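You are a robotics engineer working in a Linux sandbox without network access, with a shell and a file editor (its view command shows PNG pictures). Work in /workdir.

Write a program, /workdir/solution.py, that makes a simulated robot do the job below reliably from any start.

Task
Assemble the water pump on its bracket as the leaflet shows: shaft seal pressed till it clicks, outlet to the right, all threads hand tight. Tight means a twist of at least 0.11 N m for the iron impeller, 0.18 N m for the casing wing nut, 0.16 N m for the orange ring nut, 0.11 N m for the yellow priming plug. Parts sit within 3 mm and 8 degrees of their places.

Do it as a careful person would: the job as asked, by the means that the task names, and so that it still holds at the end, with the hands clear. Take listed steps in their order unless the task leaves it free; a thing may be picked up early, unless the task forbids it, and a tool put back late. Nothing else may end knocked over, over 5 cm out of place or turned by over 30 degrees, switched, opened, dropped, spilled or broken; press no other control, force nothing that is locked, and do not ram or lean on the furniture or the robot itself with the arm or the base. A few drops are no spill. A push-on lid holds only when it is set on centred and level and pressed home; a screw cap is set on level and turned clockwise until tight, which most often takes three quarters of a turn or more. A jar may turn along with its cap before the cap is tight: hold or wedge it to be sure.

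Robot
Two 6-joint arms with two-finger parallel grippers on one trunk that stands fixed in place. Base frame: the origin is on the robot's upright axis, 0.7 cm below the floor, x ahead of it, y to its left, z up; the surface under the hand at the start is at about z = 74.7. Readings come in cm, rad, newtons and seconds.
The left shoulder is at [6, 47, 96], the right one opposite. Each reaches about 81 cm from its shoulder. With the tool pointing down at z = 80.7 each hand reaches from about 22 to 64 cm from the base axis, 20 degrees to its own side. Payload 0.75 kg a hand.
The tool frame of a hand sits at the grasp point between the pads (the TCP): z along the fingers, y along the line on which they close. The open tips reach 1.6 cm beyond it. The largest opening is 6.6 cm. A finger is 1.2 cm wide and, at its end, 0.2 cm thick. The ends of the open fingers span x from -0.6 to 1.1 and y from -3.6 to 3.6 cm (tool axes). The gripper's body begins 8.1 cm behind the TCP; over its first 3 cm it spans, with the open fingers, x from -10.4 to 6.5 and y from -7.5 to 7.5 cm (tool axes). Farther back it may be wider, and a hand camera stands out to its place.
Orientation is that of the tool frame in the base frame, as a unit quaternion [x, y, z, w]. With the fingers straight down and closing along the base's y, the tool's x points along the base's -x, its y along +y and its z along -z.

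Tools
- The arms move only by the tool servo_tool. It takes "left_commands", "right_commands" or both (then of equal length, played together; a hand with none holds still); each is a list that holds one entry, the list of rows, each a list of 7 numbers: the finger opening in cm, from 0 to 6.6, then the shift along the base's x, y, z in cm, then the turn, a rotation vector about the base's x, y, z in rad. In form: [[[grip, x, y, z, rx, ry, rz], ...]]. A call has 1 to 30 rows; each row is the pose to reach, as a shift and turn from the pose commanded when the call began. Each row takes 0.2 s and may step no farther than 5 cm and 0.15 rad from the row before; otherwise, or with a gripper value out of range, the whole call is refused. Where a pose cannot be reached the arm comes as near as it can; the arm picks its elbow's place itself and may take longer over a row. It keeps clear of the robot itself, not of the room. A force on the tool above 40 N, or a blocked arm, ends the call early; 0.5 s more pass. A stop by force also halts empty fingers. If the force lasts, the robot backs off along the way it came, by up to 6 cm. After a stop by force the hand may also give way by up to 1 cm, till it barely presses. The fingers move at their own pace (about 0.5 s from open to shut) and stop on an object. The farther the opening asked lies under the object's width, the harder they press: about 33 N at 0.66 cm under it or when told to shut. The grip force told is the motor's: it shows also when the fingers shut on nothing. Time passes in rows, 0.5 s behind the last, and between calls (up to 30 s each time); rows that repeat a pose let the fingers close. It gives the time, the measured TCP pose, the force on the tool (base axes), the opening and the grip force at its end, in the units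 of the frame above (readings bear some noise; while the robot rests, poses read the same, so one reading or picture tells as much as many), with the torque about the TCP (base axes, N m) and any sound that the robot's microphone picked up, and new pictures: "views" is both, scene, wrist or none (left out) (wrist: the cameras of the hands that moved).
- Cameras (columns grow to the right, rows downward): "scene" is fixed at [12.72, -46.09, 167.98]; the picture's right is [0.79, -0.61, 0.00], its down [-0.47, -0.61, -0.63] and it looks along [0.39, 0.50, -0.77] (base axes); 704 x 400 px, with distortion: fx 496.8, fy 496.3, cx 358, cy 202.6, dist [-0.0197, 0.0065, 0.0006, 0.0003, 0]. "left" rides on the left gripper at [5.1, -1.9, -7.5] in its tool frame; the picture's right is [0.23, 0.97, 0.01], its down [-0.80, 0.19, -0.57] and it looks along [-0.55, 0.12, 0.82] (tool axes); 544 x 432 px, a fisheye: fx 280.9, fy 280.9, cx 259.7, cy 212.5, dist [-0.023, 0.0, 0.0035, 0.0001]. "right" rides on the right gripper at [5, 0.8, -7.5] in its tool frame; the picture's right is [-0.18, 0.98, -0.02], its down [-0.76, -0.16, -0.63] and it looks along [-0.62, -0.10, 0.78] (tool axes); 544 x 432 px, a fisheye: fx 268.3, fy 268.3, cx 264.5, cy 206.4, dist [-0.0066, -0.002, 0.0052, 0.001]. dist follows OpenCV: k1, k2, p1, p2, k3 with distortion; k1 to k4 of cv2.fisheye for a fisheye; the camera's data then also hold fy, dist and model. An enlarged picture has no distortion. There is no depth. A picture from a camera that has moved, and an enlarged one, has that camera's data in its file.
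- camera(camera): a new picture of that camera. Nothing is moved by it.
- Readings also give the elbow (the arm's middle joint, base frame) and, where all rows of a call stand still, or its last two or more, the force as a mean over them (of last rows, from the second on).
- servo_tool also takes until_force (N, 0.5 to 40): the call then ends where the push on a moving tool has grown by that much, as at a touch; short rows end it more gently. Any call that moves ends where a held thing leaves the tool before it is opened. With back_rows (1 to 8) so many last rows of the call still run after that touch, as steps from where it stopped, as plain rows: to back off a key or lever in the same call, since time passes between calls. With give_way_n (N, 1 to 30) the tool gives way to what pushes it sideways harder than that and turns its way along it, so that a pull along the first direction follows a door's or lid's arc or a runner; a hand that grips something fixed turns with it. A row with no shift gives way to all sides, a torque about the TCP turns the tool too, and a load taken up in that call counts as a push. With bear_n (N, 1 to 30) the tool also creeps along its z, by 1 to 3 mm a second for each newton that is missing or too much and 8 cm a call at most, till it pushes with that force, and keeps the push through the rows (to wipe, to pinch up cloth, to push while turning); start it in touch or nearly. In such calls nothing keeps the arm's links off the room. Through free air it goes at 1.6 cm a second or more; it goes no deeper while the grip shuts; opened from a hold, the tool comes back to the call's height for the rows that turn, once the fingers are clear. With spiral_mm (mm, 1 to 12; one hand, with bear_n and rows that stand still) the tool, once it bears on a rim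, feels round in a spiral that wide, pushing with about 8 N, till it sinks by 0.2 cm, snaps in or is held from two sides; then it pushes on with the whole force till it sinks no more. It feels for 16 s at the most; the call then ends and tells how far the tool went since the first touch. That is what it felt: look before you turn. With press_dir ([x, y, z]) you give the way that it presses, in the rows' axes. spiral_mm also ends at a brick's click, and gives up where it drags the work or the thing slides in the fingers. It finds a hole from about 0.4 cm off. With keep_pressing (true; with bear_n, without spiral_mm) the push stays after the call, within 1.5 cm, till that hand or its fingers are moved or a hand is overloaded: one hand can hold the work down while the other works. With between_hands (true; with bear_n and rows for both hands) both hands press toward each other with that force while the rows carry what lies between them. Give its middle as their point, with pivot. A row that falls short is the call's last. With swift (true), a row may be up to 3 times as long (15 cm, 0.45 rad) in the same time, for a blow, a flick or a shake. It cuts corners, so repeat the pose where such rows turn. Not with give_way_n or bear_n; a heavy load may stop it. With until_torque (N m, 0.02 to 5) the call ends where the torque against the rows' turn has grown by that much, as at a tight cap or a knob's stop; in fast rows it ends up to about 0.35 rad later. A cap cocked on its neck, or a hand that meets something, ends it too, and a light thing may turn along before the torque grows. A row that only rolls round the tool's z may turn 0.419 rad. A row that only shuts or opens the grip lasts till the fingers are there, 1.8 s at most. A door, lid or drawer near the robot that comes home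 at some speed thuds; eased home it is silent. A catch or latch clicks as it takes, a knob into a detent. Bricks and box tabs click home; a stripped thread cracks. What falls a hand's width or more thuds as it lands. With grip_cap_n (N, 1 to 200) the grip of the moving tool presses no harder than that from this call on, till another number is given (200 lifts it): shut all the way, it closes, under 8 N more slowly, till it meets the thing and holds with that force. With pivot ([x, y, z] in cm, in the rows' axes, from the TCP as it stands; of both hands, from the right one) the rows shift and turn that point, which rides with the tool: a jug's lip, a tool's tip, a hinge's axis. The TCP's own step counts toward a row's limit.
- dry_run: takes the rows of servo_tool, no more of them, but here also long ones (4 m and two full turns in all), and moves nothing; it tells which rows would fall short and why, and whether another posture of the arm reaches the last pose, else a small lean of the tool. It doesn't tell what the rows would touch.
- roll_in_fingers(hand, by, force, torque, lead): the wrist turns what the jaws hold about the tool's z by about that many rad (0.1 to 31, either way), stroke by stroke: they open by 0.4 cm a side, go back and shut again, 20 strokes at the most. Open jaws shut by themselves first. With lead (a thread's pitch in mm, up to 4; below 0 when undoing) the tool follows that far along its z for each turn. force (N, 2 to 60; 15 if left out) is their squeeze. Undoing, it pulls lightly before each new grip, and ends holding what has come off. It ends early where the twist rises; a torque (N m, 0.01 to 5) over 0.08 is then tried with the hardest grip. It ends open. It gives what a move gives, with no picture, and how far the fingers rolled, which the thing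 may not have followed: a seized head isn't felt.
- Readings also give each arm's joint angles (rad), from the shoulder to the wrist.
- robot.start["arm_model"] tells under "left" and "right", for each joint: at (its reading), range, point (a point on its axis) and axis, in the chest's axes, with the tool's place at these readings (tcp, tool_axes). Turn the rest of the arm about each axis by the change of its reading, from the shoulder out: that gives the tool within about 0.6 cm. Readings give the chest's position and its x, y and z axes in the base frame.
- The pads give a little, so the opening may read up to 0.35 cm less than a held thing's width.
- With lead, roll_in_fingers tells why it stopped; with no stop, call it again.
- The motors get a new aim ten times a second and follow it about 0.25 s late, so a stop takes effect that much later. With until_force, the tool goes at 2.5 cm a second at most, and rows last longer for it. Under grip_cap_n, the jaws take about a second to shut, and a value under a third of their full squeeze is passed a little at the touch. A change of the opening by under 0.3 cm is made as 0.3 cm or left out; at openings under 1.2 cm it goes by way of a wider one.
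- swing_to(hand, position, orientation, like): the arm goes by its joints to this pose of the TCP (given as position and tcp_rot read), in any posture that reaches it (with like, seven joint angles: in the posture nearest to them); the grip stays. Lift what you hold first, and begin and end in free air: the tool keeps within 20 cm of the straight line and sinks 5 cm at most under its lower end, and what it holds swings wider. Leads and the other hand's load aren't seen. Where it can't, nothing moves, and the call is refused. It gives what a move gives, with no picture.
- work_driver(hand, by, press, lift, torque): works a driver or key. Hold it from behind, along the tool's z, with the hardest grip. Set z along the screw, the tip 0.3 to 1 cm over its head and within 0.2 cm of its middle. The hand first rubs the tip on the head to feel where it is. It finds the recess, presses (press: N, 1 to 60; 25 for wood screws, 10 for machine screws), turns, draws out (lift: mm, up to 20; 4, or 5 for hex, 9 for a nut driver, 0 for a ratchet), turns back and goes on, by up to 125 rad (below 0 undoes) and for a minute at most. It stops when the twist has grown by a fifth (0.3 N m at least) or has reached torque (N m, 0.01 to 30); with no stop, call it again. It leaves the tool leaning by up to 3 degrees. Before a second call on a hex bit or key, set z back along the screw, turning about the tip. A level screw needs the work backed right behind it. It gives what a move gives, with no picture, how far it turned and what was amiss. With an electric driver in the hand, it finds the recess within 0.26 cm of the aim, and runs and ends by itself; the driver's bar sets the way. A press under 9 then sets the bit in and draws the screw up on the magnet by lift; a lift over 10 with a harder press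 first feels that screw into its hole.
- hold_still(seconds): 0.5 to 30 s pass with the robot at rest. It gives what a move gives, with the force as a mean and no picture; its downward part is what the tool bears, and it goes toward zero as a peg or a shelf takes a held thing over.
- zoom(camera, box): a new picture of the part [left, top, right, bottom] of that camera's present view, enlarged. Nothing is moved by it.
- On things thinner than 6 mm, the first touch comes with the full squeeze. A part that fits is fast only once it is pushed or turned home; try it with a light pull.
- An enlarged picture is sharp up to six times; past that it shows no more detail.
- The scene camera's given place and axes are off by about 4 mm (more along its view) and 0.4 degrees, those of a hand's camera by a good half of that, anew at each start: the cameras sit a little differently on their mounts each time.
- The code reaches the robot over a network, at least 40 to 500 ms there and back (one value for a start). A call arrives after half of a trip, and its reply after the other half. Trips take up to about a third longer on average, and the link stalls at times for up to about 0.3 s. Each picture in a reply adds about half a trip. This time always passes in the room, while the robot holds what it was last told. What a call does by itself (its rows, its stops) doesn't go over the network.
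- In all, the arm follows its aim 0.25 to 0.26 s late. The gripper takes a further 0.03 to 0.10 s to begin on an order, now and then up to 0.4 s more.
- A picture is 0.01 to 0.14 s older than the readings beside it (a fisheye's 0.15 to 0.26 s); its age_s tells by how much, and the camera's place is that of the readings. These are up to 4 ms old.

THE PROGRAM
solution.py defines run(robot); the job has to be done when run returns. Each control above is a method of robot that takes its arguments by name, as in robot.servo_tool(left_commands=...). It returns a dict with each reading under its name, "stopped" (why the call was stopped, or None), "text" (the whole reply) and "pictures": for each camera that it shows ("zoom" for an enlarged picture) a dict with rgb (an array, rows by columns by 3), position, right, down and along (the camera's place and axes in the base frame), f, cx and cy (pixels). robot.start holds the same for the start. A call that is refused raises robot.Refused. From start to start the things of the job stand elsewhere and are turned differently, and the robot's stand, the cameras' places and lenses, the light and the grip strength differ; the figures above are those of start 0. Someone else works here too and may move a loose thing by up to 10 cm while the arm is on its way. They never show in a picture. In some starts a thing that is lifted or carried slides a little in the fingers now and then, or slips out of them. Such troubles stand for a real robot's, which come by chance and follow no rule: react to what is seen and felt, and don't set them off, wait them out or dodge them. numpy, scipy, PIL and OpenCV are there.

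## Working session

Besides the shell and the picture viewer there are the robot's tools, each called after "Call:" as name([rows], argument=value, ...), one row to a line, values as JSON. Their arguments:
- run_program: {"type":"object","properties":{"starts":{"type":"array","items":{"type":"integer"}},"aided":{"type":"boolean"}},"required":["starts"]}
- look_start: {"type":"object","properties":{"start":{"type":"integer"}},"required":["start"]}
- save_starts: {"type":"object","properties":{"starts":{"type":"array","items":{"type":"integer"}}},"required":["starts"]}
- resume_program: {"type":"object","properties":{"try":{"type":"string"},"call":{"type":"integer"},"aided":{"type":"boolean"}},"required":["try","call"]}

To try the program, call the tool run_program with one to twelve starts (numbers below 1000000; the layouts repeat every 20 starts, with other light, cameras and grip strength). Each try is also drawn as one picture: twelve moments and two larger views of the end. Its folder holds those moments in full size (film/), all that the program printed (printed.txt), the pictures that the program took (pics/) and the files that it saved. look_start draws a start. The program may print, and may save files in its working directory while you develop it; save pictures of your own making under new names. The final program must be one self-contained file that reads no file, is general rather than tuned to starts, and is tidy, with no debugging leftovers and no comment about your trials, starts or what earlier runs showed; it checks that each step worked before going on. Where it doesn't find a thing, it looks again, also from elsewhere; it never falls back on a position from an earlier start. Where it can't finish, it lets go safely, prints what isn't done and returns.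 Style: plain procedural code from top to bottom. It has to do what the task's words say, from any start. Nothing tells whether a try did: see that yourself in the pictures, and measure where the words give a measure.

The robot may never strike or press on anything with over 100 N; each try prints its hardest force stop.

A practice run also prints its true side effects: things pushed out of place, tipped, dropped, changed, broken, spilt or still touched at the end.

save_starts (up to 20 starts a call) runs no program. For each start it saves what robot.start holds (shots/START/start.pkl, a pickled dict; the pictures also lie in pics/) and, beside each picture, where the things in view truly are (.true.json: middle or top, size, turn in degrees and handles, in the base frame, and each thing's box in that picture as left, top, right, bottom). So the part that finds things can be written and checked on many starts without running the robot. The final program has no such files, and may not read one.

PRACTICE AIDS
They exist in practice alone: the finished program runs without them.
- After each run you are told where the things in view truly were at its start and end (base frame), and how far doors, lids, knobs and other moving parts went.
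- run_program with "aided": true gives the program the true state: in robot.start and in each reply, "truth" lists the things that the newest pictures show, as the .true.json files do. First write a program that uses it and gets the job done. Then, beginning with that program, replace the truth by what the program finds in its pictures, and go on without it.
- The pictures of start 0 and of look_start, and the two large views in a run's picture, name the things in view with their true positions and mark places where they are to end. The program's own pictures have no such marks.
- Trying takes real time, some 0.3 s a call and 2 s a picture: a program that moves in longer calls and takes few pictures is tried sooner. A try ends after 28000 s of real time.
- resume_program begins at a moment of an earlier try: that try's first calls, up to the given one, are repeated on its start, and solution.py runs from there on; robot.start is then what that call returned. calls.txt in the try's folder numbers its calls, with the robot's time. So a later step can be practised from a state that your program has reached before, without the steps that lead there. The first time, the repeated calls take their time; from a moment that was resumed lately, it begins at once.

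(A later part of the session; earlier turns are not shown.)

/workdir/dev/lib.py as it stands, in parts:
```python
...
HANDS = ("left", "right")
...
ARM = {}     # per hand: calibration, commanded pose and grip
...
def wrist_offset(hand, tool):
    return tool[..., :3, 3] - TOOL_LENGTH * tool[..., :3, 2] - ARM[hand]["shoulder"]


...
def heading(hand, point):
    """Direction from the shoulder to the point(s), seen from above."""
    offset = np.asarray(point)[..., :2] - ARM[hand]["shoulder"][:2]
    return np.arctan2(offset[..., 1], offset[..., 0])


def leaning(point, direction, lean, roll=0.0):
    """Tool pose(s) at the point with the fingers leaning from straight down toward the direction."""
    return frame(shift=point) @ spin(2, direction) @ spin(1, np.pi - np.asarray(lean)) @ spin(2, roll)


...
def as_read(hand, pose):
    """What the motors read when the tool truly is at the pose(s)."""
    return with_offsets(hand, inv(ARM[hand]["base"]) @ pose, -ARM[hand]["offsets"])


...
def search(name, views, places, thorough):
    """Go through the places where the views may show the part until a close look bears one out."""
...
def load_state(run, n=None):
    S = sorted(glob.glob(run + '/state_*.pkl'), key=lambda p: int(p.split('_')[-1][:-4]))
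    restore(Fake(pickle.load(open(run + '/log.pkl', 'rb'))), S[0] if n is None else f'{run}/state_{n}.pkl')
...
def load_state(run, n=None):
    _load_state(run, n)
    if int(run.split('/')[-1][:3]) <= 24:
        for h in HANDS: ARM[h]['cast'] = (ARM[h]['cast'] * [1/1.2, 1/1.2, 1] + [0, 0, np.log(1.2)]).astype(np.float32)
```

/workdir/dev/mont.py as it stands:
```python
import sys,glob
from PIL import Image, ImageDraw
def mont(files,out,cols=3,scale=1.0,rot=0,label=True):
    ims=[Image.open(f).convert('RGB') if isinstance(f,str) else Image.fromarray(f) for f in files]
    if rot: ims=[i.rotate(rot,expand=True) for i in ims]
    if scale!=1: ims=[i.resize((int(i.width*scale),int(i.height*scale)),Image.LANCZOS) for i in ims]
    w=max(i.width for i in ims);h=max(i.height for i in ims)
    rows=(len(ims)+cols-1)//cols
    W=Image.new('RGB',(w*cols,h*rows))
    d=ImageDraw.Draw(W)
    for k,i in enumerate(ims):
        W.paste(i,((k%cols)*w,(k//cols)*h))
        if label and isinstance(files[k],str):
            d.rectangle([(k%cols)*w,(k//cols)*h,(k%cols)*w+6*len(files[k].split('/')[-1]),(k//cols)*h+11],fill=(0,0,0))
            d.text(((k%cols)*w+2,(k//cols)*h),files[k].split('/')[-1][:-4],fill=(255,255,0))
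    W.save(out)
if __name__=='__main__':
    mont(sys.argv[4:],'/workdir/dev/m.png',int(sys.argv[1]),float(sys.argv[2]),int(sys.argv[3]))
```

```bash
cd /workdir/dev && cat devtail.py e10.py b build.sh lg ed.py calls.py; ls /workdir /workdir/runs 2>/dev/null | tail -40
```

```text
# ---------------------------------------------------------------- dev only
import pickle, time, traceback, sys, os, resource, copy
np.set_printoptions(precision=2, suppress=True, linewidth=170)
DEV = dict(n=0, t0=time.time(), log=None, truth={}, pics=0)
_command = command
def command(name, **arguments):
    reply = _command(name, **arguments)
    DEV['n'] += 1
    DEV['pics'] += len(reply.get('pictures') or {})
    if reply.get('truth'): DEV['truth'] = reply['truth']
    if DEV['log']:
        slim = {k: v for k, v in reply.items() if k != 'pictures'}
        slim['pictures'] = {c: {a: b for a, b in p.items() if a != 'rgb'} for c, p in (reply.get('pictures') or {}).items()}
        pickle.dump((DEV['n'], name, arguments, slim), DEV['log']); DEV['log'].flush()
    return reply
def say(*a):
    line = ' '.join(f'{x:.2f}' if isinstance(x, float) else str(x) for x in a)
    if DEV.get('out'):
        DEV['out'].write(f"[{DEV['n']} c{time.process_time():.0f}] {line}\n"); DEV['out'].flush()
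    else: print(line)
def pack(v):
    return dict({k: x for k, x in v.items() if k not in ('rgb', 'soft', 'energy', 'flat')}, jpg=cv2.imencode('.png', v['rgb'])[1])
_run = run
def run(robot):
    DEV['log'] = open('log.pkl', 'wb'); DEV['out'] = open('out.txt', 'w'); DEV['truth'] = robot.start.get('truth')
    pickle.dump(robot.start, DEV['log'])
    try:
        experiment(robot)
    except BaseException:
        say(traceback.format_exc()); print(traceback.format_exc()[-400:])
    print(f"real {time.time()-DEV['t0']:.0f} cpu {time.process_time():.0f} pics {DEV['pics']} mem {resource.getrusage(0).ru_maxrss//1024}")

def draw(v, solids, screens=(), col=(255, 0, 255), im=None, count=1200):
    im = v['rgb'].copy() if im is None else im
    for p in visible_edges(solids, v, screens, count)[1]: cv2.circle(im, tuple((p * 16).round().astype(int)), 10, col, -1, cv2.LINE_AA, 4)
    return im
KINDS={'brass shim':'shim','cream diffuser':'diffuser','red neck ring':'neck ring','check valve':'valve','grey hose tail':'hose tail','green plug washer':'washer','shaft seal':'seal','iron impeller':'impeller','orange ring nut':'ring nut','large casing gasket':'gasket','blue pump casing':'casing','casing wing nut':'wing nut','yellow priming plug':'plug'}

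_as_view = as_view
def as_view(camera, picture): return dict(_as_view(camera, picture), n=DEV['n'])
def slim(v): return {k: x for k, x in v.items() if k not in ('rgb', 'soft', 'energy', 'flat')}
def show(tag, view, solids, screens=()):
    if DEV['log']:
        with open('shows.pkl', 'ab') as f: pickle.dump((tag, slim(view), solids, screens, ROOM['size']), f)
def dump(tag):
    R = dict(ROOM, views=[slim(v) for v in ROOM.get('views', [])])
    pickle.dump((ARM, R, BODY, DEV['n']), open(f"state_{DEV['n']}.pkl", 'wb')); say('STATE', tag)
def restore(robot, path):
    A, R, B, DEV['n'] = pickle.load(open(path, 'rb')); ARM.update(A); ROOM.update(R); BODY.clear(); BODY.update(B); LINK.update(robot=robot, readings=robot.start, heard="")
def tail(r): return ' | '.join(l[:130] for l in r['text'].split('\n') if (l.startswith(('heard', 'stopped', 'note')) or ':' not in l[:24]) and 'joints allow' not in l)
def true_of(word): return [(t['centre'], t.get('turn'), t.get('size')) for t in (DEV['truth'] or []) if word in t['name']]
def near_truth(body):
    T = [t for t in (DEV['truth'] or []) if KINDS.get(t['name']) == body['kind']]
    t = min(T, key=lambda t: norm(body['pose'][:3, 3] - t['centre']), default=None)
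    return (t['centre'], t.get('yaw'), t.get('tilt')) if t else ''
def auto_restore(robot, pattern):
    import glob
    def miss(path):
        A = pickle.load(open(path, 'rb'))[0]
        return sum(norm(A[h]['aim'][:3, 3] - robot.start[h + '_position']) for h in HANDS)
    path = min((p for q in pattern.split() for p in glob.glob('/workdir/runs/' + q.replace(':', '_start').replace('=', '/state_') + '.pkl')), key=miss)
    restore(robot, path); say('restored', path)
def step(f, name):
    if name not in BODY: attempt(find_again, name)
    dump(f'{name} {f.__name__}')
    if not attempt(f, name):
        attempt(free_hands)
        if name in BODY: attempt(look_again, name)
        return False
    return True
def pic(tag, hand, point, r):
    show(tag, close_up(hand, point, r), [])
_attempt = attempt
FAILS = {}
def attempt(step, *arguments):
    try: ok = _attempt(step, *arguments)
    except Exception:
        say('Error', traceback.format_exc()); ok = False
    if not ok and step in (mount, find_again):
        name = arguments[0]; FAILS[name] = FAILS.get(name, 0) + 1
        if FAILS[name] >= 4 and name != 'casing':
            say('SETBACK SKIPPED', name); print('skipped', name); _attempt(free_hands); ORDER.remove(name)
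            if name == 'washer': ORDER.remove('plug')
    return ok
def experiment(robot):
    global PATIENCE
    PATIENCE = 5500
    _run(robot)
#!/bin/bash
/workdir/dev/build.sh dev/${1:-e1}.py
#!/bin/bash
# usage: build.sh [experiment file]  (no argument: final program)
cd /workdir
if [ -z "$1" ]; then cat dev/src/*.py > solution.py; else (echo 'import os; os.environ["OPENBLAS_NUM_THREADS"]="1"'; cat dev/src/*.py dev/devtail.py "$@") > solution.py; fi
(echo 'import os; os.environ["OPENBLAS_NUM_THREADS"]="1"'; cat dev/src/*.py dev/devtail.py dev/offline.py) > dev/lib.py
python3 -m py_compile solution.py
#!/usr/bin/env python3
"""lg RUNGLOB [regex] [a-b] [width]"""
import sys, re, glob
pat = sys.argv[2] if sys.argv[2:] and sys.argv[2] else 'SETBACK|SEATED|plan |!!|Error'
lo, hi = map(int, sys.argv[3].split('-')) if sys.argv[3:] and sys.argv[3] else (0, 10**9)
for run in sorted(glob.glob('/workdir/runs/' + sys.argv[1].replace(':', '_start'))):
    out, last = [], None
    for l in open(run + '/out.txt'):
        m = re.match(r'\[(\d+) c\d+\] (.*)', l); n, t = (int(m[1]), m[2]) if m else (n, l.strip())
        if not lo <= n <= hi or not re.search(pat, t): continue
        for a, b in [(r'array|np\.\w+64|checks.*|stopped in row \d+ |\(the readings.*|; the commanded.*|out of reach, approached as far as the arm can: row \d+ ', ''), ('the force on the tool passed its limit at', 'F'), (r' +', ' '), (r'\[ ', '['), (r'-?0\.(?=[ \]])', '0'), (r'(?<!\d)0\.', '.')]: t = re.sub(a, b, t)
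        if t[:2] == '!!' and last == t[:16]: continue
        last = t[:16]; out.append(f'{n} {t}'[:int(sys.argv[4]) if sys.argv[4:] else 150])
    if out: print('==', run.split('/')[-1]); print('\n'.join(out))
def sub(path, old, new):
    import glob
    path = glob.glob(f'/workdir/dev/src/{path}*')[0] if path[0].isdigit() else '/workdir/dev/' + path
    s=open(path).read(); assert s.count(old)==1, (path, old, s.count(old)); open(path,'w').write(s.replace(old,new))
def put(text):
    """replace top-level functions by name"""
    import glob, re
    for block in re.split(r'\n\n\n(?=def |@)', text.strip()):
        name = re.search(r'def (\w+)', block).group(1)
        for path in sorted(glob.glob('/workdir/dev/src/*.py')):
            s = open(path).read()
            m = re.search(r'^(@cache\n)?def ' + name + r'\(.*?(?=\n\n\n|\n*\Z)', s, re.S | re.M)
            if m: open(path, 'w').write(s[:m.start()] + block + s[m.end():]); last = path, block; break
        else:
            s = open(last[0]).read(); open(last[0], 'w').write(s.replace(last[1], last[1] + '\n\n\n' + block)); last = last[0], block
def cut(*names):
    import glob, re
    for name in names:
        for path in sorted(glob.glob('/workdir/dev/src/*.py')):
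            s = open(path).read(); open(path, 'w').write(re.sub(r'\n\n\n(@cache\n)?def ' + name + r'\(.*?(?=\n\n\n|\n*\Z)', '', s, flags=re.S))
from lib import *
for arg in sys.argv[1:]:
    runs,f=arg.split('='); lo,hi=map(int,f.split('-')); print('==',arg)
    for n,name,a,r in readlog(rundir(runs.replace(':','_start')))[1:]:
        if lo<=n<=hi and name=='servo_tool':
            h='left' if 'left_commands' in a else 'right'; rows=np.array(a[h+'_commands'][0])
            print(n,h[0],len(rows),rows[-1,0].round(2),rows[-1,1:].round(2).tolist(),r[h+'_position'],'F',np.round(r[h+'_contact_force']).astype(int).tolist(),'Mz',r[h+'_moment'][2],'gap',r[h+'_finger_gap'],r[h+'_gripper_force'])
019_start2
019_start5
020_start0
020_start1
020_start2
020_start4
020_start5
020_start7
021_start0
021_start2
021_start4
021_start5
022_start0
023_start11
023_start13
023_start15
023_start17
023_start3
023_start6
023_start8
024_start11
024_start13
024_start15
024_start16
024_start17
024_start18
024_start19
024_start3
024_start6
024_start8
026_start200
026_start201
026_start202
026_start204
026_start205
026_start207
026_start209
026_start210
026_start213
026_start217
```

```bash
cd /workdir/dev && ./lg '026:204' '.' 1040-1125 190; python3 calls.py 026:204=1076-1112
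```

```text
== 026_start204
1040 TORQUE .02 -.00 height .58 tilt 1 yaw -106 ([51.0, .7, 82.9], 75.0, 0)
1048 twist left 90 lean 29 err [-.3 0 .2 .3 -1.9 2.8] Fz 3.40 Mz .18 gap 2.83 2.83
1050 TORQUE .06 -.00 height .51 tilt 1 yaw 163 ([51.0, .7, 82.9], -16.0, 0)
1054 twist left 100 lean 29 err [-.5 .4 .1 .5 -1.4 4. ] Fz 7.80 Mz .19 gap 1.04 1.04
1056 TORQUE .06 -.00 height .48 tilt 0 yaw 60 ([51.0, .7, 82.8], -120.0, 0)
1061 twist left 85 lean 29 err [-.2 -.1 .1 .1 -2.1 3. ] Fz 5.70 Mz .21 gap 2.74 1.03
1063 TORQUE -.12 -.00 height .42 tilt 3 yaw -69 ([51.0, .7, 82.8], 104.0, 0)
1071 twist right 65 lean 29 err [0 0 .1 .3 .1 1.5] Fz 1.80 Mz .10 gap 1.06 1.06
1073 TORQUE -.01 -.00 height .41 tilt 0 yaw -152 ([51.0, .7, 82.8], 28.0, 0)
1082 twist left 110 lean 34 err [.4 1.3 .4 .7 -1.6 -.1] Fz -1.20 Mz .18 gap 1.17 1.17
1084 TORQUE .06 -.00 height .37 tilt 0 yaw 99 ([51.0, .7, 82.7], -81.0, 0)
1085 !! left hand (row 2: joint 2 at its end (1 is at the shoulder); short by .3 cm
1094 twist left 110 lean 34 err [-.1 -.3 .1 .9 1.8 3.7] Fz .20 Mz .17 gap 1.22 1.01
1096 TORQUE .04 -.00 height .37 tilt 0 yaw -82 ([51.0, .7, 82.7], -81.0, 0)
1097 !! left hand (row 14: joint 2 at its end (1 is at the shoulder); short by 2.4 
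1105 !! (left hand): the held thing left the tool
1105 twist left 110 lean 34 err [1.7 -.4 104.8 8.5 -12.9 61.8] Fz 3.00 Mz -.11 gap 1.19 .00
1107 TORQUE -.12 -.00 height .42 tilt 0 yaw -11 ([51.0, .7, 82.8], -10.0, 0)
1108 !! (left hand): F 40 N 
1108 SETBACK the left arm has not got to its goal: (left hand): F 40 N 
1110 !! (left hand): F 40 N 
1111 SETBACK the left arm has not got to its goal: (left hand): F 40 N 
1111 STATE wing nut 1 find_again
1112 !! (left hand): F 40 N 
1112 SETBACK the left arm has not got to its goal: (left hand): F 40 N 
1112 STATE wing nut 1 find_again
1113 !! (left hand): F 40 N 
1113 SETBACK the left arm has not got to its goal: (left hand): F 40 N 
1113 STATE wing nut 1 find_again
1114 !! (left hand): F 40 N 
1114 SETBACK the left arm has not got to its goal: (left hand): F 40 N 
1114 SETBACK SKIPPED wing nut 1
1114 STATE wing nut 2 mount
1114 plan wing nut 2 .00 ('right', True, ([23., 23.]), (1.2)) 1.77 
1115 !! (left hand): F 40 N 
1117 sight wing nut 2 [.09 -.14 .29 -.21 -.04 -.26] .20
1120 sight wing nut 2 [.13 -.02 -.1 -.06 -.13 -.5 ] .15
== 026:204=1076-1112
1076 l 1 3.92 [0.45, -0.12, -0.31, -0.01, -0.02, 0.0] [51.29, 1.63, 84.66] F [-11, 14, 2] Mz 0.1 gap 3.92 0.1
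1077 l 1 3.92 [0.04, 0.1, -0.5, 0.0, 0.0, 0.0] [51.44, 1.6, 84.51] F [2, -2, 3] Mz 0.13 gap 3.92 0.0
1078 l 1 3.92 [-0.15, 0.1, -0.5, 0.01, 0.01, -0.0] [51.32, 1.76, 83.92] F [-3, 4, 3] Mz -0.02 gap 3.92 0.1
1079 l 1 3.92 [-0.03, -0.05, -0.23, 0.0, 0.0, -0.0] [51.24, 1.82, 83.37] F [-12, 17, 1] Mz -0.14 gap 3.92 0.0
1080 l 1 3.92 [0.09, -0.24, 0.36, -0.01, -0.01, 0.0] [51.26, 1.77, 83.38] F [-4, 5, 1] Mz 0.15 gap 3.92 0.1
1081 l 2 0.0 [0.0, 0.0, 0.0, 0.0, 0.0, 0.0] [51.31, 1.71, 83.37] F [-4, 5, 0] Mz 0.16 gap 1.17 32.9
1082 l 22 0.0 [0.37, -0.07, 0.8, -0.08, -0.04, -1.94] [51.6, 1.42, 84.25] F [-8, 4, -1] Mz 0.18 gap 1.17 32.9
1083 l 2 3.92 [0.0, 0.0, 0.0, 0.0, 0.0, 0.0] [51.68, 1.43, 84.44] F [-16, 10, 2] Mz 0.17 gap 3.87 0.0
1085 l 19 3.92 [-0.24, -0.29, 1.91, 0.04, 0.06, 1.96] [51.79, 1.44, 84.85] F [-11, 7, 2] Mz 0.14 gap 3.87 0.0
1086 l 1 3.92 [-0.01, -0.04, 0.03, 0.01, 0.01, 0.02] [51.77, 1.7, 84.23] F [6, -4, -2] Mz -0.17 gap 3.87 0.0
1087 l 1 3.92 [-0.01, -0.04, 0.05, 0.01, 0.01, 0.02] [51.39, 1.59, 83.38] F [12, -7, -3] Mz -0.13 gap 3.87 0.0
1088 l 1 3.92 [0.01, -0.04, 0.08, 0.01, 0.01, 0.02] [51.46, 1.6, 83.23] F [8, -6, -4] Mz -0.07 gap 3.87 0.1
1089 l 1 3.92 [0.0, -0.05, 0.09, 0.01, 0.01, 0.02] [51.44, 1.7, 83.05] F [18, -11, -5] Mz -0.17 gap 3.87 0.0
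1090 l 1 3.92 [0.01, -0.01, 0.04, 0.01, 0.01, 0.02] [51.45, 1.29, 84.01] F [-5, 3, -3] Mz 0.18 gap 3.87 0.0
1091 l 1 3.92 [0.02, 0.01, 0.01, 0.01, 0.01, 0.02] [51.38, 1.19, 84.32] F [-6, 5, -2] Mz 0.13 gap 3.87 0.0
1092 l 2 0.0 [0.0, 0.0, 0.0, 0.0, 0.0, 0.0] [51.75, 1.43, 84.33] F [11, -8, 0] Mz -0.06 gap 1.22 32.8
1093 l 30 0.0 [0.11, 0.43, -0.43, -0.01, -0.15, 0.45] [51.36, 1.82, 84.34] F [-15, 12, 2] Mz 0.08 gap 1.01 32.8
1094 l 6 0.0 [0.05, -0.05, 0.42, -0.03, -0.02, -0.64] [51.62, 1.72, 84.75] F [-20, 12, 0] Mz 0.17 gap 1.01 32.6
1095 l 2 3.92 [0.0, 0.0, 0.0, 0.0, 0.0, 0.0] [51.6, 1.68, 84.65] F [10, -8, 1] Mz -0.19 gap 3.91 0.1
1097 l 20 3.92 [-0.23, -0.26, 1.79, 0.04, 0.06, 1.93] [51.43, 1.52, 84.72] F [-4, 4, 2] Mz -0.08 gap 3.91 0.0
1098 l 1 3.92 [-0.05, -0.06, -0.02, -0.0, -0.0, 0.03] [51.27, 1.59, 83.4] F [5, -5, -5] Mz 0.01 gap 3.91 0.0
1099 l 1 3.92 [-0.04, -0.07, 0.03, -0.0, -0.0, 0.03] [51.24, 1.46, 83.75] F [0, 2, -3] Mz -0.08 gap 3.91 0.0
1100 l 1 3.92 [-0.01, -0.02, 0.01, -0.0, -0.0, 0.03] [51.13, 1.58, 83.2] F [4, -3, -5] Mz -0.02 gap 3.91 0.0
1101 l 1 3.92 [0.02, -0.01, 0.04, -0.0, -0.01, 0.03] [51.21, 1.52, 83.58] F [5, -5, -4] Mz 0.01 gap 3.91 0.1
1102 l 1 3.92 [0.01, -0.01, 0.02, -0.0, -0.01, 0.03] [51.54, 1.26, 85.35] F [-4, 5, 1] Mz -0.09 gap 3.91 0.1
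1103 l 1 3.92 [-0.0, 0.01, -0.08, -0.0, -0.0, 0.03] [51.31, 1.47, 83.51] F [7, -6, -4] Mz 0.03 gap 3.91 0.0
1104 l 2 0.0 [0.0, 0.0, 0.0, 0.0, 0.0, 0.0] [51.1, 1.44, 83.27] F [10, -10, 0] Mz 0.01 gap 1.19 33.6
1105 l 26 0.0 [0.44, 0.15, 0.76, -0.39, -0.11, -1.44] [52.41, 0.5, 89.68] F [2, -2, 3] Mz -0.11 gap 0.0 24.9
1106 l 2 3.92 [0.0, 0.0, 0.0, 0.0, 0.0, 0.0] [52.37, 0.54, 88.63] F [0, -1, -2] Mz -0.12 gap 3.91 0.0
1108 l 5 3.92 [-0.96, 1.14, -3.51, -0.03, 0.08, -0.07] [51.91, 0.96, 91.4] F [2, -2, 2] Mz 0.02 gap 3.91 0.1
1109 l 2 4.91 [0.0, 0.0, 0.0, 0.0, 0.0, 0.0] [51.83, 0.87, 91.41] F [0, 0, 0] Mz 0.14 gap 4.9 0.0
1110 l 9 4.91 [-1.23, 1.26, 7.0, -0.04, -0.03, -0.0] [51.35, 1.49, 94.01] F [9, -13, 7] Mz 0.13 gap 4.9 0.1
1111 l 10 6.6 [-1.72, 4.37, -2.48, -0.04, 0.09, -0.79] [51.1, 2.02, 93.86] F [3, -2, 2] Mz 0.06 gap 6.61 0.0
1112 l 16 6.6 [2.23, 8.21, -7.08, -0.21, -0.07, -1.51] [50.39, 2.39, 94.53] F [8, -11, 4] Mz 0.09 gap 6.61 0.1
```

```bash
cd /workdir/dev && cat t_tq.py; cat offline.py; cat sh.py; cat t_ins.py
```

```text
from lib import *
import re
for run in sorted(glob.glob('/workdir/runs/'+sys.argv[1]+'_start*')):
    L={e[0]:e for e in readlog(run) if isinstance(e,tuple)}
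    rows=[]
    for line in open(run+'/out.txt'):
        m=re.match(r'\[(\d+) c\d+\] (\S+) (.*)',line)
        if not m: continue
        n,tag,rest=int(m[1]),m[2],m[3]
        if tag=='twist':
            h=rest.split()[0]; lean=int(rest.split()[3])
            def own(k):
                r=L[k][3]; R=Rotation.from_quat(r[h+'_tcp_rot']).as_matrix(); return -R[:,2]@r[h+'_moment']
            rows.append([h[0],lean,L[n][3][h+'_moment'][2],own(n),own(n+1),'!' if L[n][3]['stopped'] else '', L[n][3][h+'_finger_gap']])
        if tag=='TORQUE' and rows: rows[-1].append(float(rest.split()[0]))
        if tag=='SEATED' and rows:
            print(run[-10:],rest[:12], ''.join(r[0] for r in rows))
            for k,nm in ((1,'lean'),(2,'Mz'),(3,'roll'),(4,'after'),(7,'spring')):
                print('  %6s'%nm,' '.join('%3d'%round(r[k]*(1 if k==1 else 100))+r[5] for r in rows[-24:]))
            rows=[]

import glob, json
sys.path.insert(0, '/workdir/dev')
from mont import mont
def unpack(v): return dict(v, rgb=cv2.imdecode(v['jpg'], 1))
def readlog(run):
    f = open(run + '/log.pkl', 'rb'); out = []
    while True:
        try: out.append(pickle.load(f))
        except Exception: return out
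class Fake:
    def __init__(s, start): s.start = start
def truth_of(k):
    d = {}
    for c in ('scene', 'left', 'right'):
        for t in json.load(open(f'/workdir/shots/{k%20}/pics/000_{c}.true.json'))['things']: d[(t['name'], tuple(t['centre']))] = t
    return list(d.values())
def load_survey(k, n='010'):
    run=f'/workdir/runs/{n}_start{k}'; L=readlog(run); begin(Fake(L[0])); V=[unpack(v) for v in pickle.load(open(run+'/views.pkl','rb'))][:24]
    A,X,P,z=pickle.load(open(run+'/cal.pkl','rb')); [ARM[h].update(A[h]) for h in HANDS]; ROOM.update(bench=z,size=1.0,spots=X); BODY.clear()
    for v,(p,g,c) in zip(V,P): v.update(pose=p,grippers=g,clear=c)
    return V
STARTS=[0,101,102,103,106,108,111,113,115,116,118,119]
def plot(series, size=(480,360), title=''):
    im=np.full((size[1],size[0],3),255,np.uint8); P=np.vstack([np.c_[x,y] for x,y in series]); lo,hi=P.min(0),P.max(0)+1e-9
    for n,(x,y) in enumerate(series):
        p=((np.c_[x,y]-lo)/(hi-lo)*[size[0]-20,-(size[1]-40)]+[10,size[1]-15]).astype(np.int32); c=[(0,0,200),(200,0,0),(0,150,0),(0,0,0)][n%4]
        cv2.polylines(im,[p],False,c,1,cv2.LINE_AA)
        for q in p: cv2.circle(im,tuple(map(int,q)),2,c,-1)
    cv2.putText(im,f'{title} x {lo[0]:.2f}..{hi[0]:.2f} y {lo[1]:.2f}..{hi[1]:.2f}',(5,14),0,.45,(0,0,0),1,cv2.LINE_AA); return im
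def rundir(r): return sorted(glob.glob(f'/workdir/runs/{r}'))[-1]
def loadall(p):
    f = open(p, 'rb'); out = []
    while True:
        try: out.append(pickle.load(f))
        except Exception: return out
@cache
def picmap(run):
    ns = [x[0] for x in readlog(run)[1:] if x[3]['pictures']]
    files = sorted(glob.glob(run + '/pics/*.png'), key=lambda p: int(p.split('/')[-1].split('_')[0]))
    return dict(zip(ns, files[-len(ns):]))
def with_rgb(run, v):
    return dict(v, rgb=cv2.imread(picmap(run)[v['n']])[..., ::-1].copy())
def shows(run): return loadall(run + '/shows.pkl')
def load_state(run, n=None):
    S = sorted(glob.glob(run + '/state_*.pkl'), key=lambda p: int(p.split('_')[-1][:-4]))
    restore(Fake(pickle.load(open(run + '/log.pkl', 'rb'))), S[0] if n is None else f'{run}/state_{n}.pkl')
def tune(kind, make, x0, items, steps=(0.08, 0.04, 0.02), spread=(.02, .02, .02, .1, .1, .02)):
    """items: (view, pose, screens, size). coordinate search on the shape's numbers"""
    def score(x):
        SHAPES[kind] = make(*x); solid.cache_clear(); s = []
        for v, p, scr, ROOM['size'] in items: s.append(fit([(kind, p)], [dict(v, grippers={})], spread, scr, (4, 2, 1.5))[1])
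        return np.mean(s)
    for v, *_ in items: softened(v)
    x = np.array(x0, float); best = score(x); print('from', best)
    for st in steps:
        for _ in range(2):
            for i in range(len(x)):
                for sg in (1, -1):
                    y = x.copy(); y[i] += sg * st; s = score(y)
                    if s > best: x, best = y, s; break
    print(kind, x.round(3).tolist(), best); return x
def fake_layout(k, plug_dir=0.0):
    begin(Fake(pickle.load(open(f'/workdir/shots/{k}/start.pkl', 'rb')))); BODY.clear(); T = truth_of(k); n = 0
    ROOM.update(size=1.0, bench=np.percentile([t['foot_top_z'][0] for t in T if 'foot_top_z' in t], 25), obstacles=KDTree(np.zeros((1, 3))))
    for t in T:
        kind = KINDS.get(t['name']); yaw = np.radians(t.get('yaw', 0) + 90)
        if 'spanner' in t['name']: ROOM['obstacles'] = KDTree(np.array(t['centre']) + np.column_stack(combinations([-1.5, 0, 1.5], [-1.5, 0, 1.5], np.arange(-4, 4.6))))
        if not kind: continue
        R = spin(2, plug_dir) @ spin(1, QUARTER) if kind == 'plug' else spin(2, yaw)
        pose = frame(shift=t['centre']) @ R @ frame(shift=-(solid(kind)['low'] + solid(kind)['high']) / 2)
        n += kind == 'wing nut'
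        BODY[kind + f' {n}' * (kind == 'wing nut')] = dict(kind=kind, pose=pose, hand=None, mounted=False)
        if kind == 'gasket':
            BODY['bracket'] = dict(kind='bracket', hand=None, mounted=True, pose=frame(UP * yaw, [*t['centre'][:2], ROOM['bench'] + 3.25]) @ frame(shift=[-9.2, 19.6, 0]))
def views_from(run, a=0, b=10**9, count=30):
    start, *L = readlog(run); V = []; LINK['readings'] = start
    for n, name, args, r in L:
        if 'left_position' in r: LINK['readings'] = r
        if name == 'camera' and a <= n <= b and len(V) < count:
            DEV['n'] = n; V.append(with_rgb(run, as_view(args['camera'], r['pictures'][args['camera']])))
    return V
def truth_at(run, n=0):
    start, *L = readlog(run)
    return start['truth'] if n == 0 and start.get('truth') else truth_of(int(run.split('start')[-1]))
_load_state = load_state
def load_state(run, n=None):
    _load_state(run, n)
    if int(run.split('/')[-1][:3]) <= 24:
        for h in HANDS: ARM[h]['cast'] = (ARM[h]['cast'] * [1/1.2, 1/1.2, 1] + [0, 0, np.log(1.2)]).astype(np.float32)
"""sh.py size cols RUN:START=filter ...: overlays. filter: tag substrings, a-b call range, or n,n,n"""
from lib import *
ims=[]; size=int(sys.argv[1])
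for arg in sys.argv[3:]:
  runs,f=arg.split('=')
  for run in sorted(glob.glob('/workdir/runs/'+runs.replace(':','_start'))):
    last=None
    for tag,v,solids,screens,ROOM['size'] in shows(run):
        n=v['n']; label=f"{run.split('start')[-1]} {n} {tag} {solids[0][0] if solids else ''}"
        if any((int(x.split('-')[0])<=n<=int(x.split('-')[-1])) if x[0].isdigit() else x in label for x in f.split(',')):
            v=with_rgb(run,v); k=size/v['rgb'].shape[1]
            im=ims.pop() if last==n else cv2.resize(v['rgb'],None,fx=k,fy=k,interpolation=cv2.INTER_AREA)
            if solids and not os.environ.get('RAW'):
                for p in visible_edges(solids,v,screens,int(size*.7))[1]: cv2.circle(im,tuple((((p+.5)*k-.5)*16).round().astype(int)),6,(0,255,255) if last==n else (255,0,255),-1,cv2.LINE_AA,4)
            if last!=n: cv2.putText(im,label,(2,11),0,.4,(0,0,0),3); cv2.putText(im,label,(2,11),0,.4,(255,255,0),1)
            ims.append(im); last=n
print(len(ims)); mont(ims[:48],'m.png',min(len(ims),int(sys.argv[2])))
import re,glob,sys
num=lambda s:[float(x) for x in re.findall(r'-?\d+\.?\d*',s)]
for run in sorted(sum((glob.glob(f'/workdir/runs/{r}_start*') for r in sys.argv[2:]),[])):
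    L=[re.match(r'\[(\d+) c\d+\] (.*)',l) for l in open(run+'/out.txt')]; L=[(int(m[1]),m[2]) for m in L if m]
    cur=None
    for i,(n,t) in enumerate(L):
        if t.startswith('STATE'):
            if cur and len(cur)>3: print(*cur)
            cur=[run.split('/')[-1].replace('_start',':'),f'{n} {t[6:-6]}'] if sys.argv[1] in t and 'mount' in t else None; tw=0
        if not cur: continue
        if t.startswith('plan') and len(cur)==2: cur[1]+=' '+re.sub(r'array|np.float64|[\[\]\(\),\']|True|checks.*','',t.split('0.00')[-1]).replace('  ',' ')
        if t.startswith('gap'): cur.append('g'+t.split()[1])
        if t.startswith('down') and L[i+1][1].startswith('watch') and 'off' in L[i+1][1]:
            o=num(L[i+1][1].split('off')[1]); cur.append(f'h{o[5]:.0f}t{(o[0]**2+o[1]**2)**.5:.0f}')
        if t.startswith('SETBACK'): cur.append('!'+t[-18:])
        if t.startswith('twist'): tw+=1
        if t.startswith('SEATED'): cur.append(f'strokes {tw}')
```

```bash
cd /workdir/dev && cat > t_base.py <<'EOF'
from lib import *
for run in sorted(glob.glob('/workdir/runs/026_start*')):
    load_state(run)
    print(run[-3:], [(ARM[h]['base'][:3,3].round(2).tolist(), np.degrees(Rotation.from_matrix(ARM[h]['base'][:3,:3]).as_rotvec()).round(2).tolist(), ARM[h]['offsets'].round(3).tolist()) for h in HANDS])
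    for h in HANDS:
        T=leaning(np.array([51,0.7,83.5]), heading(h,[51,.7]), 0.5)
        print('   ',h, norm(wrist_offset(h,T)).round(2), norm(wrist_offset(h,as_read(h,T))).round(2), end='')
    print()
EOF
python3 t_base.py; ./lg '026:204' '.' 200-420 170 | head -70; python3 t_ins.py wing 026
```

```text
200 [([-0.66, 0.2, 0.03], [0.13, 0.37, 0.03], [0.002, -0.006, -0.004, 0.009, -0.022, -0.024]), ([0.4, 0.09, 0.0], [0.05, -0.16, -0.09], [-0.006, 0.006, -0.007, 0.032, -0.033, 0.059])]
    left 55.2 55.19    right 56.22 56.1
201 [([-0.7, -0.3, 0.49], [-0.21, 0.6, 0.22], [0.015, -0.01, -0.002, -0.03, 0.03, 0.019]), ([-0.31, -0.04, 0.25], [0.04, 0.09, 0.04], [0.003, 0.001, -0.009, 0.013, -0.014, -0.016])]
    left 55.22 55.14    right 56.22 56.26
202 [([-0.5, 0.27, 0.02], [0.14, 0.14, -0.14], [-0.01, -0.003, -0.001, 0.044, 0.001, 0.031]), ([0.37, 0.31, 0.18], [0.21, -0.04, -0.17], [-0.012, 0.001, -0.004, 0.053, 0.012, -0.002])]
    left 55.21 55.31    right 56.23 56.11
204 [([-0.94, 0.38, -0.08], [0.19, 0.33, -0.23], [-0.016, -0.002, -0.007, 0.042, -0.023, 0.005]), ([0.69, 0.18, 0.15], [0.12, -0.21, -0.18], [-0.012, 0.002, 0.006, 0.035, 0.009, 0.09])]
    left 55.22 55.3    right 56.22 56.18
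205 [([0.84, -0.06, -0.22], [-0.06, -0.39, 0.14], [0.01, 0.007, 0.003, -0.02, 0.032, -0.056]), ([0.7, -0.02, -0.46], [0.03, -0.48, 0.06], [0.004, 0.008, 0.002, -0.0, -0.004, 0.082])]
    left 55.21 55.26    right 56.22 56.36
207 [([0.69, -0.11, 0.1], [-0.12, -0.22, 0.2], [0.014, 0.006, -0.002, -0.049, 0.037, 0.001]), ([-0.21, -0.13, -0.21], [0.01, -0.03, 0.13], [0.009, 0.002, -0.002, -0.023, -0.002, -0.012])]
    left 55.23 55.18    right 56.22 56.42
209 [([-0.66, 0.13, 0.19], [0.04, 0.36, 0.0], [0.0, -0.008, 0.0, 0.022, -0.013, 0.063]), ([0.1, 0.1, 0.14], [0.12, 0.05, -0.17], [-0.012, -0.001, -0.006, 0.065, -0.026, -0.002])]
    left 55.2 55.26    right 56.22 56.2
210 [([0.38, -0.0, -0.04], [0.02, -0.28, -0.03], [-0.002, 0.003, 0.005, -0.006, -0.012, -0.021]), ([0.19, 0.02, -0.22], [-0.01, -0.08, 0.01], [0.001, -0.001, 0.005, -0.017, 0.013, 0.055])]
    left 55.22 55.29    right 56.23 56.24
213 [([-0.35, 0.55, -0.27], [0.3, 0.2, 0.0], [0.0, -0.004, 0.001, 0.035, 0.041, -0.008]), ([0.53, 0.24, 0.08], [0.18, -0.27, -0.06], [-0.004, 0.003, 0.001, 0.053, -0.013, -0.002])]
    left 55.22 55.28    right 56.2 56.25
217 [([0.6, -0.42, 0.21], [-0.27, -0.15, 0.24], [0.017, 0.003, -0.002, -0.077, 0.006, 0.022]), ([-0.18, -0.35, -0.26], [-0.16, -0.05, 0.14], [0.01, -0.002, 0.003, -0.052, 0.002, 0.052])]
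    left 55.21 55.12    right 56.22 56.41
== 026_start204
201 inspect wing nut 3 [56.43 -37.16 .08] tilt .58 .22
201 STATE seal mount
201 plan seal .00 ('right', True, ([17., 17.]), (2.5)) .56 
203 sight seal [-.19 .83 .01 .64 1.4 .85] .06
212 sight seal [-.19 -.2 0 .13 -.32 0 ] .01
221 at grip [.98 .38 1.57] 5.20
222 gap 2.38 2.51 32.90
224 watch [-.1 .6 0 -.2 .7 -.3] .00 -.04
226 watch [-.1 0 0 .1 .1 -.1] .06 sway [-.4 -.2 0 ] off [-.5 .1 -.1 -.7 -1.1 38.6]
230 watch [.1 0 0 0 0 0 ] .03 sway [-.3 .3 0 ] off [.1 .2 .5 0 -1.1 27.8]
238 aligned [.2 .1 -1.4]
245 down [-.4 -.3 -20.8] [7.2, 7.9, 9.7] ([51.0, -5.1, 79.8], -1.0, 1)
246 watch [-.1 .2 0 .1 .1 -.1] .04 sway [-.1 .1 -.1] off [-.3 0 0 .1 .4 23.6]
252 watch [0 -.1 0 0 -.1 .1] .04 sway [-.2 -.2 0 ] off [.6 -.4 .1 -.1 0 27. ]
260 aligned [0 0 -4.9]
278 down [.2 .1 1. ] [-10.2, -8.4, 7.9] ([51.0, -5.2, 77.6], .0, 4)
279 watch [0 .4 0 0 0 0 ] -.04 sway [-.7 -.4 .7] off [2.1 -2.1 .2 .5 .2 .8]
280 !! heard: snap
280 press 20 snap [50.81, -4.73, 78.77] [.7, 1.8, 9.7]
283 SEATED seal [-2.6 -8.2 0 .8 .6 -.6] ([51.0, -5.2, 77.5], .0, 0)
283 SETBACK the seal does not sit in its place
288 inspect seal [51.08 -5.21 3.4 ] tilt 1.04 .10
288 STATE seal mount
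288 plan seal .00 ('right', True, ([16., 17.]), (2.5)) 1.37 
290 sight seal [.27 .1 0 .04 -.12 -.16] .05
296 sight seal [.06 .09 0 .28 .02 -.21] -.00
303 at grip [-.1 1.23 1.48] 4.50
304 gap 2.43 2.51 33.30
305 !! heard: pop
306 watch [-.2 .2 .1 .3 .1 -.4] -.01 -.02
308 watch [-.1 .1 0 .1 .1 -.1] .07 sway [-.5 0 0 ] off [.6 -.2 -.2 2.7 2.4 47.3]
312 watch [.1 0 0 0 -.1 .1] .02 sway [-.1 .2 0 ] off [-.3 .1 0 -.8 -1.6 27.1]
320 aligned [-.1 .5 -.6]
325 down [-.2 -.3 -19.7] [1.0, 1.4, 11.6] ([51.0, -5.1, 79.7], 14.0, 8)
326 watch [-.2 8.3 0 .6 0 -.7] .06 sway [-.3 .2 -.2] off [-5.7 6.1 .3 -.2 -.1 23. ]
330 watch [.1 .7 0 0 0 0 ] .07 sway [-.9 0 0 ] off [.2 0 .2 -.9 .9 24.3]
336 aligned [-.1 -.4 -1.9]
350 down [.6 .7 1.4] [-8.8, -9.6, 4.0] ([50.9, -5.2, 77.6], 14.0, 1)
351 watch [.2 1.9 -.1 .2 .1 -.2] -.06 sway [-.4 0 -.3] off [-1.3 .9 -.1 -1.3 -.9 1.6]
352 press 20 [50.59, -4.75, 78.82] [2.2, 2.4, 4.1]
355 press 20 [50.56, -4.73, 78.83] [4.3, 4.9, 3.5]
358 press 23 [50.6, -4.78, 78.84] [2.8, 2.3, 3.9]
361 press 23 [50.52, -4.75, 78.84] [.1, .6, 3.6]
364 press 26 [50.62, -4.75, 78.82] [7.5, 6.8, 2.0]
367 press 26 [50.57, -4.74, 78.84] [-1.5, -1.9, 3.1]
370 press 29 [50.54, -4.73, 78.84] [-1.1, -1.8, 2.1]
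373 press 32 [50.61, -4.75, 78.83] [5.5, 4.8, 2.9]
375 SETBACK the seal has not clicked
376 !! (right hand): F 40 N 
381 inspect seal [51.02 -5.25 3.51] tilt 1.26 .10
381 STATE seal mount
381 plan seal .00 ('right', True, ([22., 23.]), (2.5)) 2.04 
383 sight seal [-.4 -.71 .02 .32 -.57 -.31] .12
393 sight seal [.2 .06 0 .1 -.01 .2 ] .07
404 at grip [1.63 .18 1.02] 2.50
405 gap 2.38 2.51 33.30
407 watch [-.2 .5 .1 -.1 .3 -.4] .05 -.08
409 watch [0 .1 0 .1 0 -.1] .09 sway [-.2 .2 -.1] off [-.1 0 0 -.5 2.5 42.7]
413 watch [0 0 0 0 0 0] .08 sway [-.4 .3 -.2] off [-.2 .2 -.1 0 -1.3 28.4]
026:200 665 wing nut 1  left 17. 17. 2.8 0.99  g2.72 h8t5 strokes 19
026:200 864 wing nut 2  right 40. 40. 1.2 3.34  g1.18 h11t0 ! not on its thread
026:200 949 wing nut 2  left 35. 36. 1.2 22.47  plan wing nut 2 0.25 left 51. 52. 1.2 14.89  plan wing nut 2 -0.25 left False 23. 24. 2.8 17.57  plan wing nut 2 0.55 left 40. 41. 1.2 8.02  plan wing nut 2 -0.55 left 40. 41. 2.8 6.97  g0.17 !sed the wing nut 2
026:200 1004 wing nut 2  left 35. 36. 1.2 19.68  plan wing nut 2 0.25 left 47. 47. 1.2 28.52  plan wing nut 2 -0.25 left 35. 36. 1.2 23.07  plan wing nut 2 0.55 left 30. 30. 1.2 21.66  plan wing nut 2 -0.55 left 34. 34. 2.7 38.49  g0.97 h7t0 strokes 37
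026:200 1434 wing nut 3  right 17. 17. 1.2 0.55  g1.08 h7t1 strokes 19
026:201 749 wing nut 1  left 6. 6. 1.2 0.15  g1.15 h5t0 strokes 16
026:201 902 wing nut 2  left 29. 29. 2.8 2.46  g2.77 h5t0 strokes 25
026:201 1116 wing nut 3  left 5. 6. 1.2 0.21  g1.15 h6t1 strokes 16
026:202 754 wing nut 1  right 28. 29. 2.8 2.02  g2.74 h8t1 strokes 31
026:202 1030 wing nut 2  right 17. 17. 2.8 2.01  g2.74 h7t1 strokes 25
026:202 1264 wing nut 3  right 11. 0. 1.2 0.47  g1.10 h8t8 strokes 19
026:204 998 wing nut 1  right 34. 34. 2.9 3.63  g2.84 h6t1 !w the measured one !w the measured one
026:204 1114 wing nut 2  right 23. 23. 1.2 1.77  g1.12 h5t0 strokes 31
026:204 1667 wing nut 3  right 6. 6. 1.2 0.23  g1.15 h6t1 strokes 14
026:205 671 wing nut 1  right 17. 17. 1.2 0.77  g1.12 h10t38 ! not on its thread
026:205 823 wing nut 1  right 33. 69. 2.7 11.26  g0.00 !sed the wing nut 1
026:205 873 wing nut 1  left 38. 63. 2.7 9.99  g0.00 !sed the wing nut 1
026:205 920 wing nut 1  left 43. 57. 2.7 9.31  g0.00 !sed the wing nut 1 !SKIPPED wing nut 1
026:205 944 wing nut 2  right 28. 29. 2.7 2.47  g1.04 h12t0 h5t2 strokes 14
026:205 1141 wing nut 3  right 1. 0. 1.2 0.10  g1.17 h5t1 strokes 14
026:207 900 wing nut 1  left 17. 17. 1.1 0.57  g1.10 h12t13 h13t3 h13t1 h13t4 h12t1 h13t2 h12t1 h12t2 h14t1 h12t0 h14t2 h7t0 strokes 26
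026:207 1343 wing nut 2  right 24. 23. 1.1 1.46  g1.08 h6t1 strokes 25
026:207 1566 wing nut 3  right 12. 11. 1.1 0.41  g1.10 h6t1 strokes 18
026:209 791 wing nut 1  left 29. 29. 1.2 2.02  g1.12 h14t22 !ned in the fingers
026:209 889 wing nut 1  right 49. 52. 2.8 9.77  g0.00 !sed the wing nut 1
026:209 933 wing nut 1  right 49. 52. 2.8 11.00  g0.00 !sed the wing nut 1
026:209 981 wing nut 1  right 37. 63. 2.8 9.82  g0.00 !sed the wing nut 1 !SKIPPED wing nut 1
026:209 1014 wing nut 2  right 28. 29. 2.8 1.75  g2.68 h13t2 h4t4 strokes 24
026:209 1287 wing nut 3  right 11. 11. 2.8 0.78  g2.68 h13t3 h5t1 strokes 16
026:210 843 wing nut 1  right 34. 34. 2.7 4.86  g2.56 h18t39 !een in the fingers
026:210 1199 wing nut 2  right 28. 29. 2.8 1.74  g2.68 h5t1 strokes 42
026:210 1578 wing nut 3  right 6. 6. 1.2 0.18  g1.12 h12t1 h5t1 strokes 15
026:213 781 wing nut 1  right 34. 34. 1.2 2.66  g1.15 h12t9 h13t1 h12t5 h13t0 h13t0 h13t0 h13t0 h6t1 strokes 36
026:213 1234 wing nut 2  right 29. 29. 2.9 1.80  g2.78 h5t1 strokes 26
026:213 1447 wing nut 3  right 5. 6. 1.2 0.15  g1.22 h10t10 strokes 16
026:217 757 wing nut 1  left 34. 34. 2.8 2.34  g2.68 h6t0 strokes 22
026:217 963 wing nut 2  right 29. 29. 1.2 2.10  g1.12 h11t4 h4t5 strokes 28
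026:217 1235 wing nut 3  right 51. 52. 2.7 7.94  g2.65 !ned in the fingers
```

```bash
cd /workdir/dev && cat > t_seal.py <<'EOF'
from lib import *
import re
for run in sorted(sum((glob.glob(f'/workdir/runs/{r}_start*') for r in sys.argv[1:]),[])):
    L=[re.match(r'\[(\d+) c\d+\] (.*)',l) for l in open(run+'/out.txt')]; L=[(int(m[1]),m[2]) for m in L if m]
    on=False; out=[]
    for n,t in L:
        if t.startswith('STATE'): on='seal mount' in t
        if not on: continue
        if t.startswith('plan'): out.append('| lean '+re.search(r'array\(\[\s*(\d+)',t)[1])
        if t.startswith('at grip'): out.append('z'+t.split(']')[0].split()[-1])
        if t.startswith('gap'): out.append('g'+'/'.join(t.split()[1:3]))
        if t.startswith('watch') and 'off' in t: last=t.split('off')[1].strip(' []').split()[-1]
        if t.startswith('press'): out.append(('h'+last+' ' if last else '')+t.split()[1]+('!' if 'snap' in t else '')); last=''
    print(run.split('/')[-1],*out)
EOF
python3 t_seal.py 020 021 023 024 026
```

```text
020_start0 | lean 28 z0.82 g2.28/2.39 h1. [-11.9,
020_start1 | lean 1 z0.94 g2.35/2.43 | lean 11 z0.51 g2.30/2.43 h0.8 [-5.2, [-6.5, [-9.3,
020_start2 | lean 34 z0.58 g2.30/2.42 h1.3 [-12.6, [-8.3, [-15.4, [-5.0, [-5.3, [-12.4, [-12.4, | lean 22 z0.9 g2.30/2.42 h1. [-8.6, [-12.6, [-15.8, [-14.6, [-18.9, [-17.0, | lean 22 z0.86 g2.27/2.42 h1. [-4.6, [-6.7,
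020_start4 | lean 16 | lean 22 z0.77 g2.42/2.51 h0.3 [-4.6, [-9.5, [-10.8, [-10.9, [-5.5, [-9.5, | lean 16 z1.48 g2.42/2.51 h0.6 [-12.3, [-2.5,
020_start5 | lean 22 z0.09 g2.25/2.36 h0.8 [-8.3,
020_start7 | lean 22
021_start0 | lean 28 z0.46 g2.31/2.39 h0.9 20 20 23 23!
021_start2 | lean 34 z0.86 g2.30/2.42 h2.1 20!
021_start4 | lean 17 z0.32 g2.42/2.51 h1.7 20!
021_start5 | lean 22 z0.53 g2.26/2.35 h0.9 20 20 23!
023_start11 | lean 39 z-0.17 g2.37/2.50 h3.7 20!
023_start13 | lean 28 z0.83 g2.36/2.46 h1.3 20!
023_start15 | lean 45 z0.46 g2.26/2.37 h2.3 20!
023_start17 | lean 27 z0.54 g2.24/2.37 h1.6 20 20 23 23!
023_start3 | lean 1 z1.47 g2.24/2.37 h1.4 20!
023_start6 | lean 10 z0.5 g2.34/2.46 h1.6 20!
023_start8 | lean 45 z0.99 g2.38/2.46 h2.4 20 20 23!
024_start11 | lean 39 z0.14 g2.34/2.50 h3.4 20!
024_start13 | lean 22 z0.71 g2.36/2.46 h0.9 20 20!
024_start15 | lean 28 z0.84 g2.26/2.37 | lean 24 z0.53 g2.26/2.37 h1.5 20 20!
024_start16 | lean 10 z0.31 g2.31/2.43 h1.9 20!
024_start17 | lean 28 z0.5 g2.24/2.38 h2.9 20!
024_start18 | lean 7 z0.54 g2.30/2.44 h1.4 20!
024_start19 | lean 45 z0.62 g2.35/2.45 h2.4 20!
024_start3 | lean 1 z2.01 g2.24/2.38 h3.4 20 20 23 23!
024_start6 | lean 11 z1.3 g2.34/2.46 h3. 20 20 23!
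024_start8 | lean 45 z0.95 g2.38/2.46 h2.4 20 20 23!
026_start200 | lean 28 z1.23 g2.28/2.39 h2.4 20 20 23 23 26!
026_start201 | lean 1 z1.39 g2.36/2.43 | lean 12 z0.81 g2.32/2.43 h2.7 20!
026_start202 | lean 33 | lean 22 z1.11 g2.32/2.42 h3.1 20!
026_start204 | lean 17 z1.57 g2.38/2.51 h0.8 20! | lean 16 z1.48 g2.43/2.51 h1.6 20 20 23 23 26 26 29 32 | lean 22 z1.02 g2.38/2.51 h2.8 20 20 23 23 26 26 29 32 | lean 22 z0.21 g2.41/2.51 h1.8 20!
026_start205 | lean 22 z0.36 g2.26/2.36 h1.6 20!
026_start207 | lean 16 z0.34 g2.25/2.35 h1.8 20!
026_start209 | lean 22 z0.34 g2.24/2.36 h1.3 20!
026_start210 | lean 39 z0.72 g2.28/2.37 h2.3 20!
026_start213 | lean 28 z1.02 g2.34/2.46 h1.3 20!
026_start217 | lean 28 z1.07 g2.24/2.37 h1.7 20!
```

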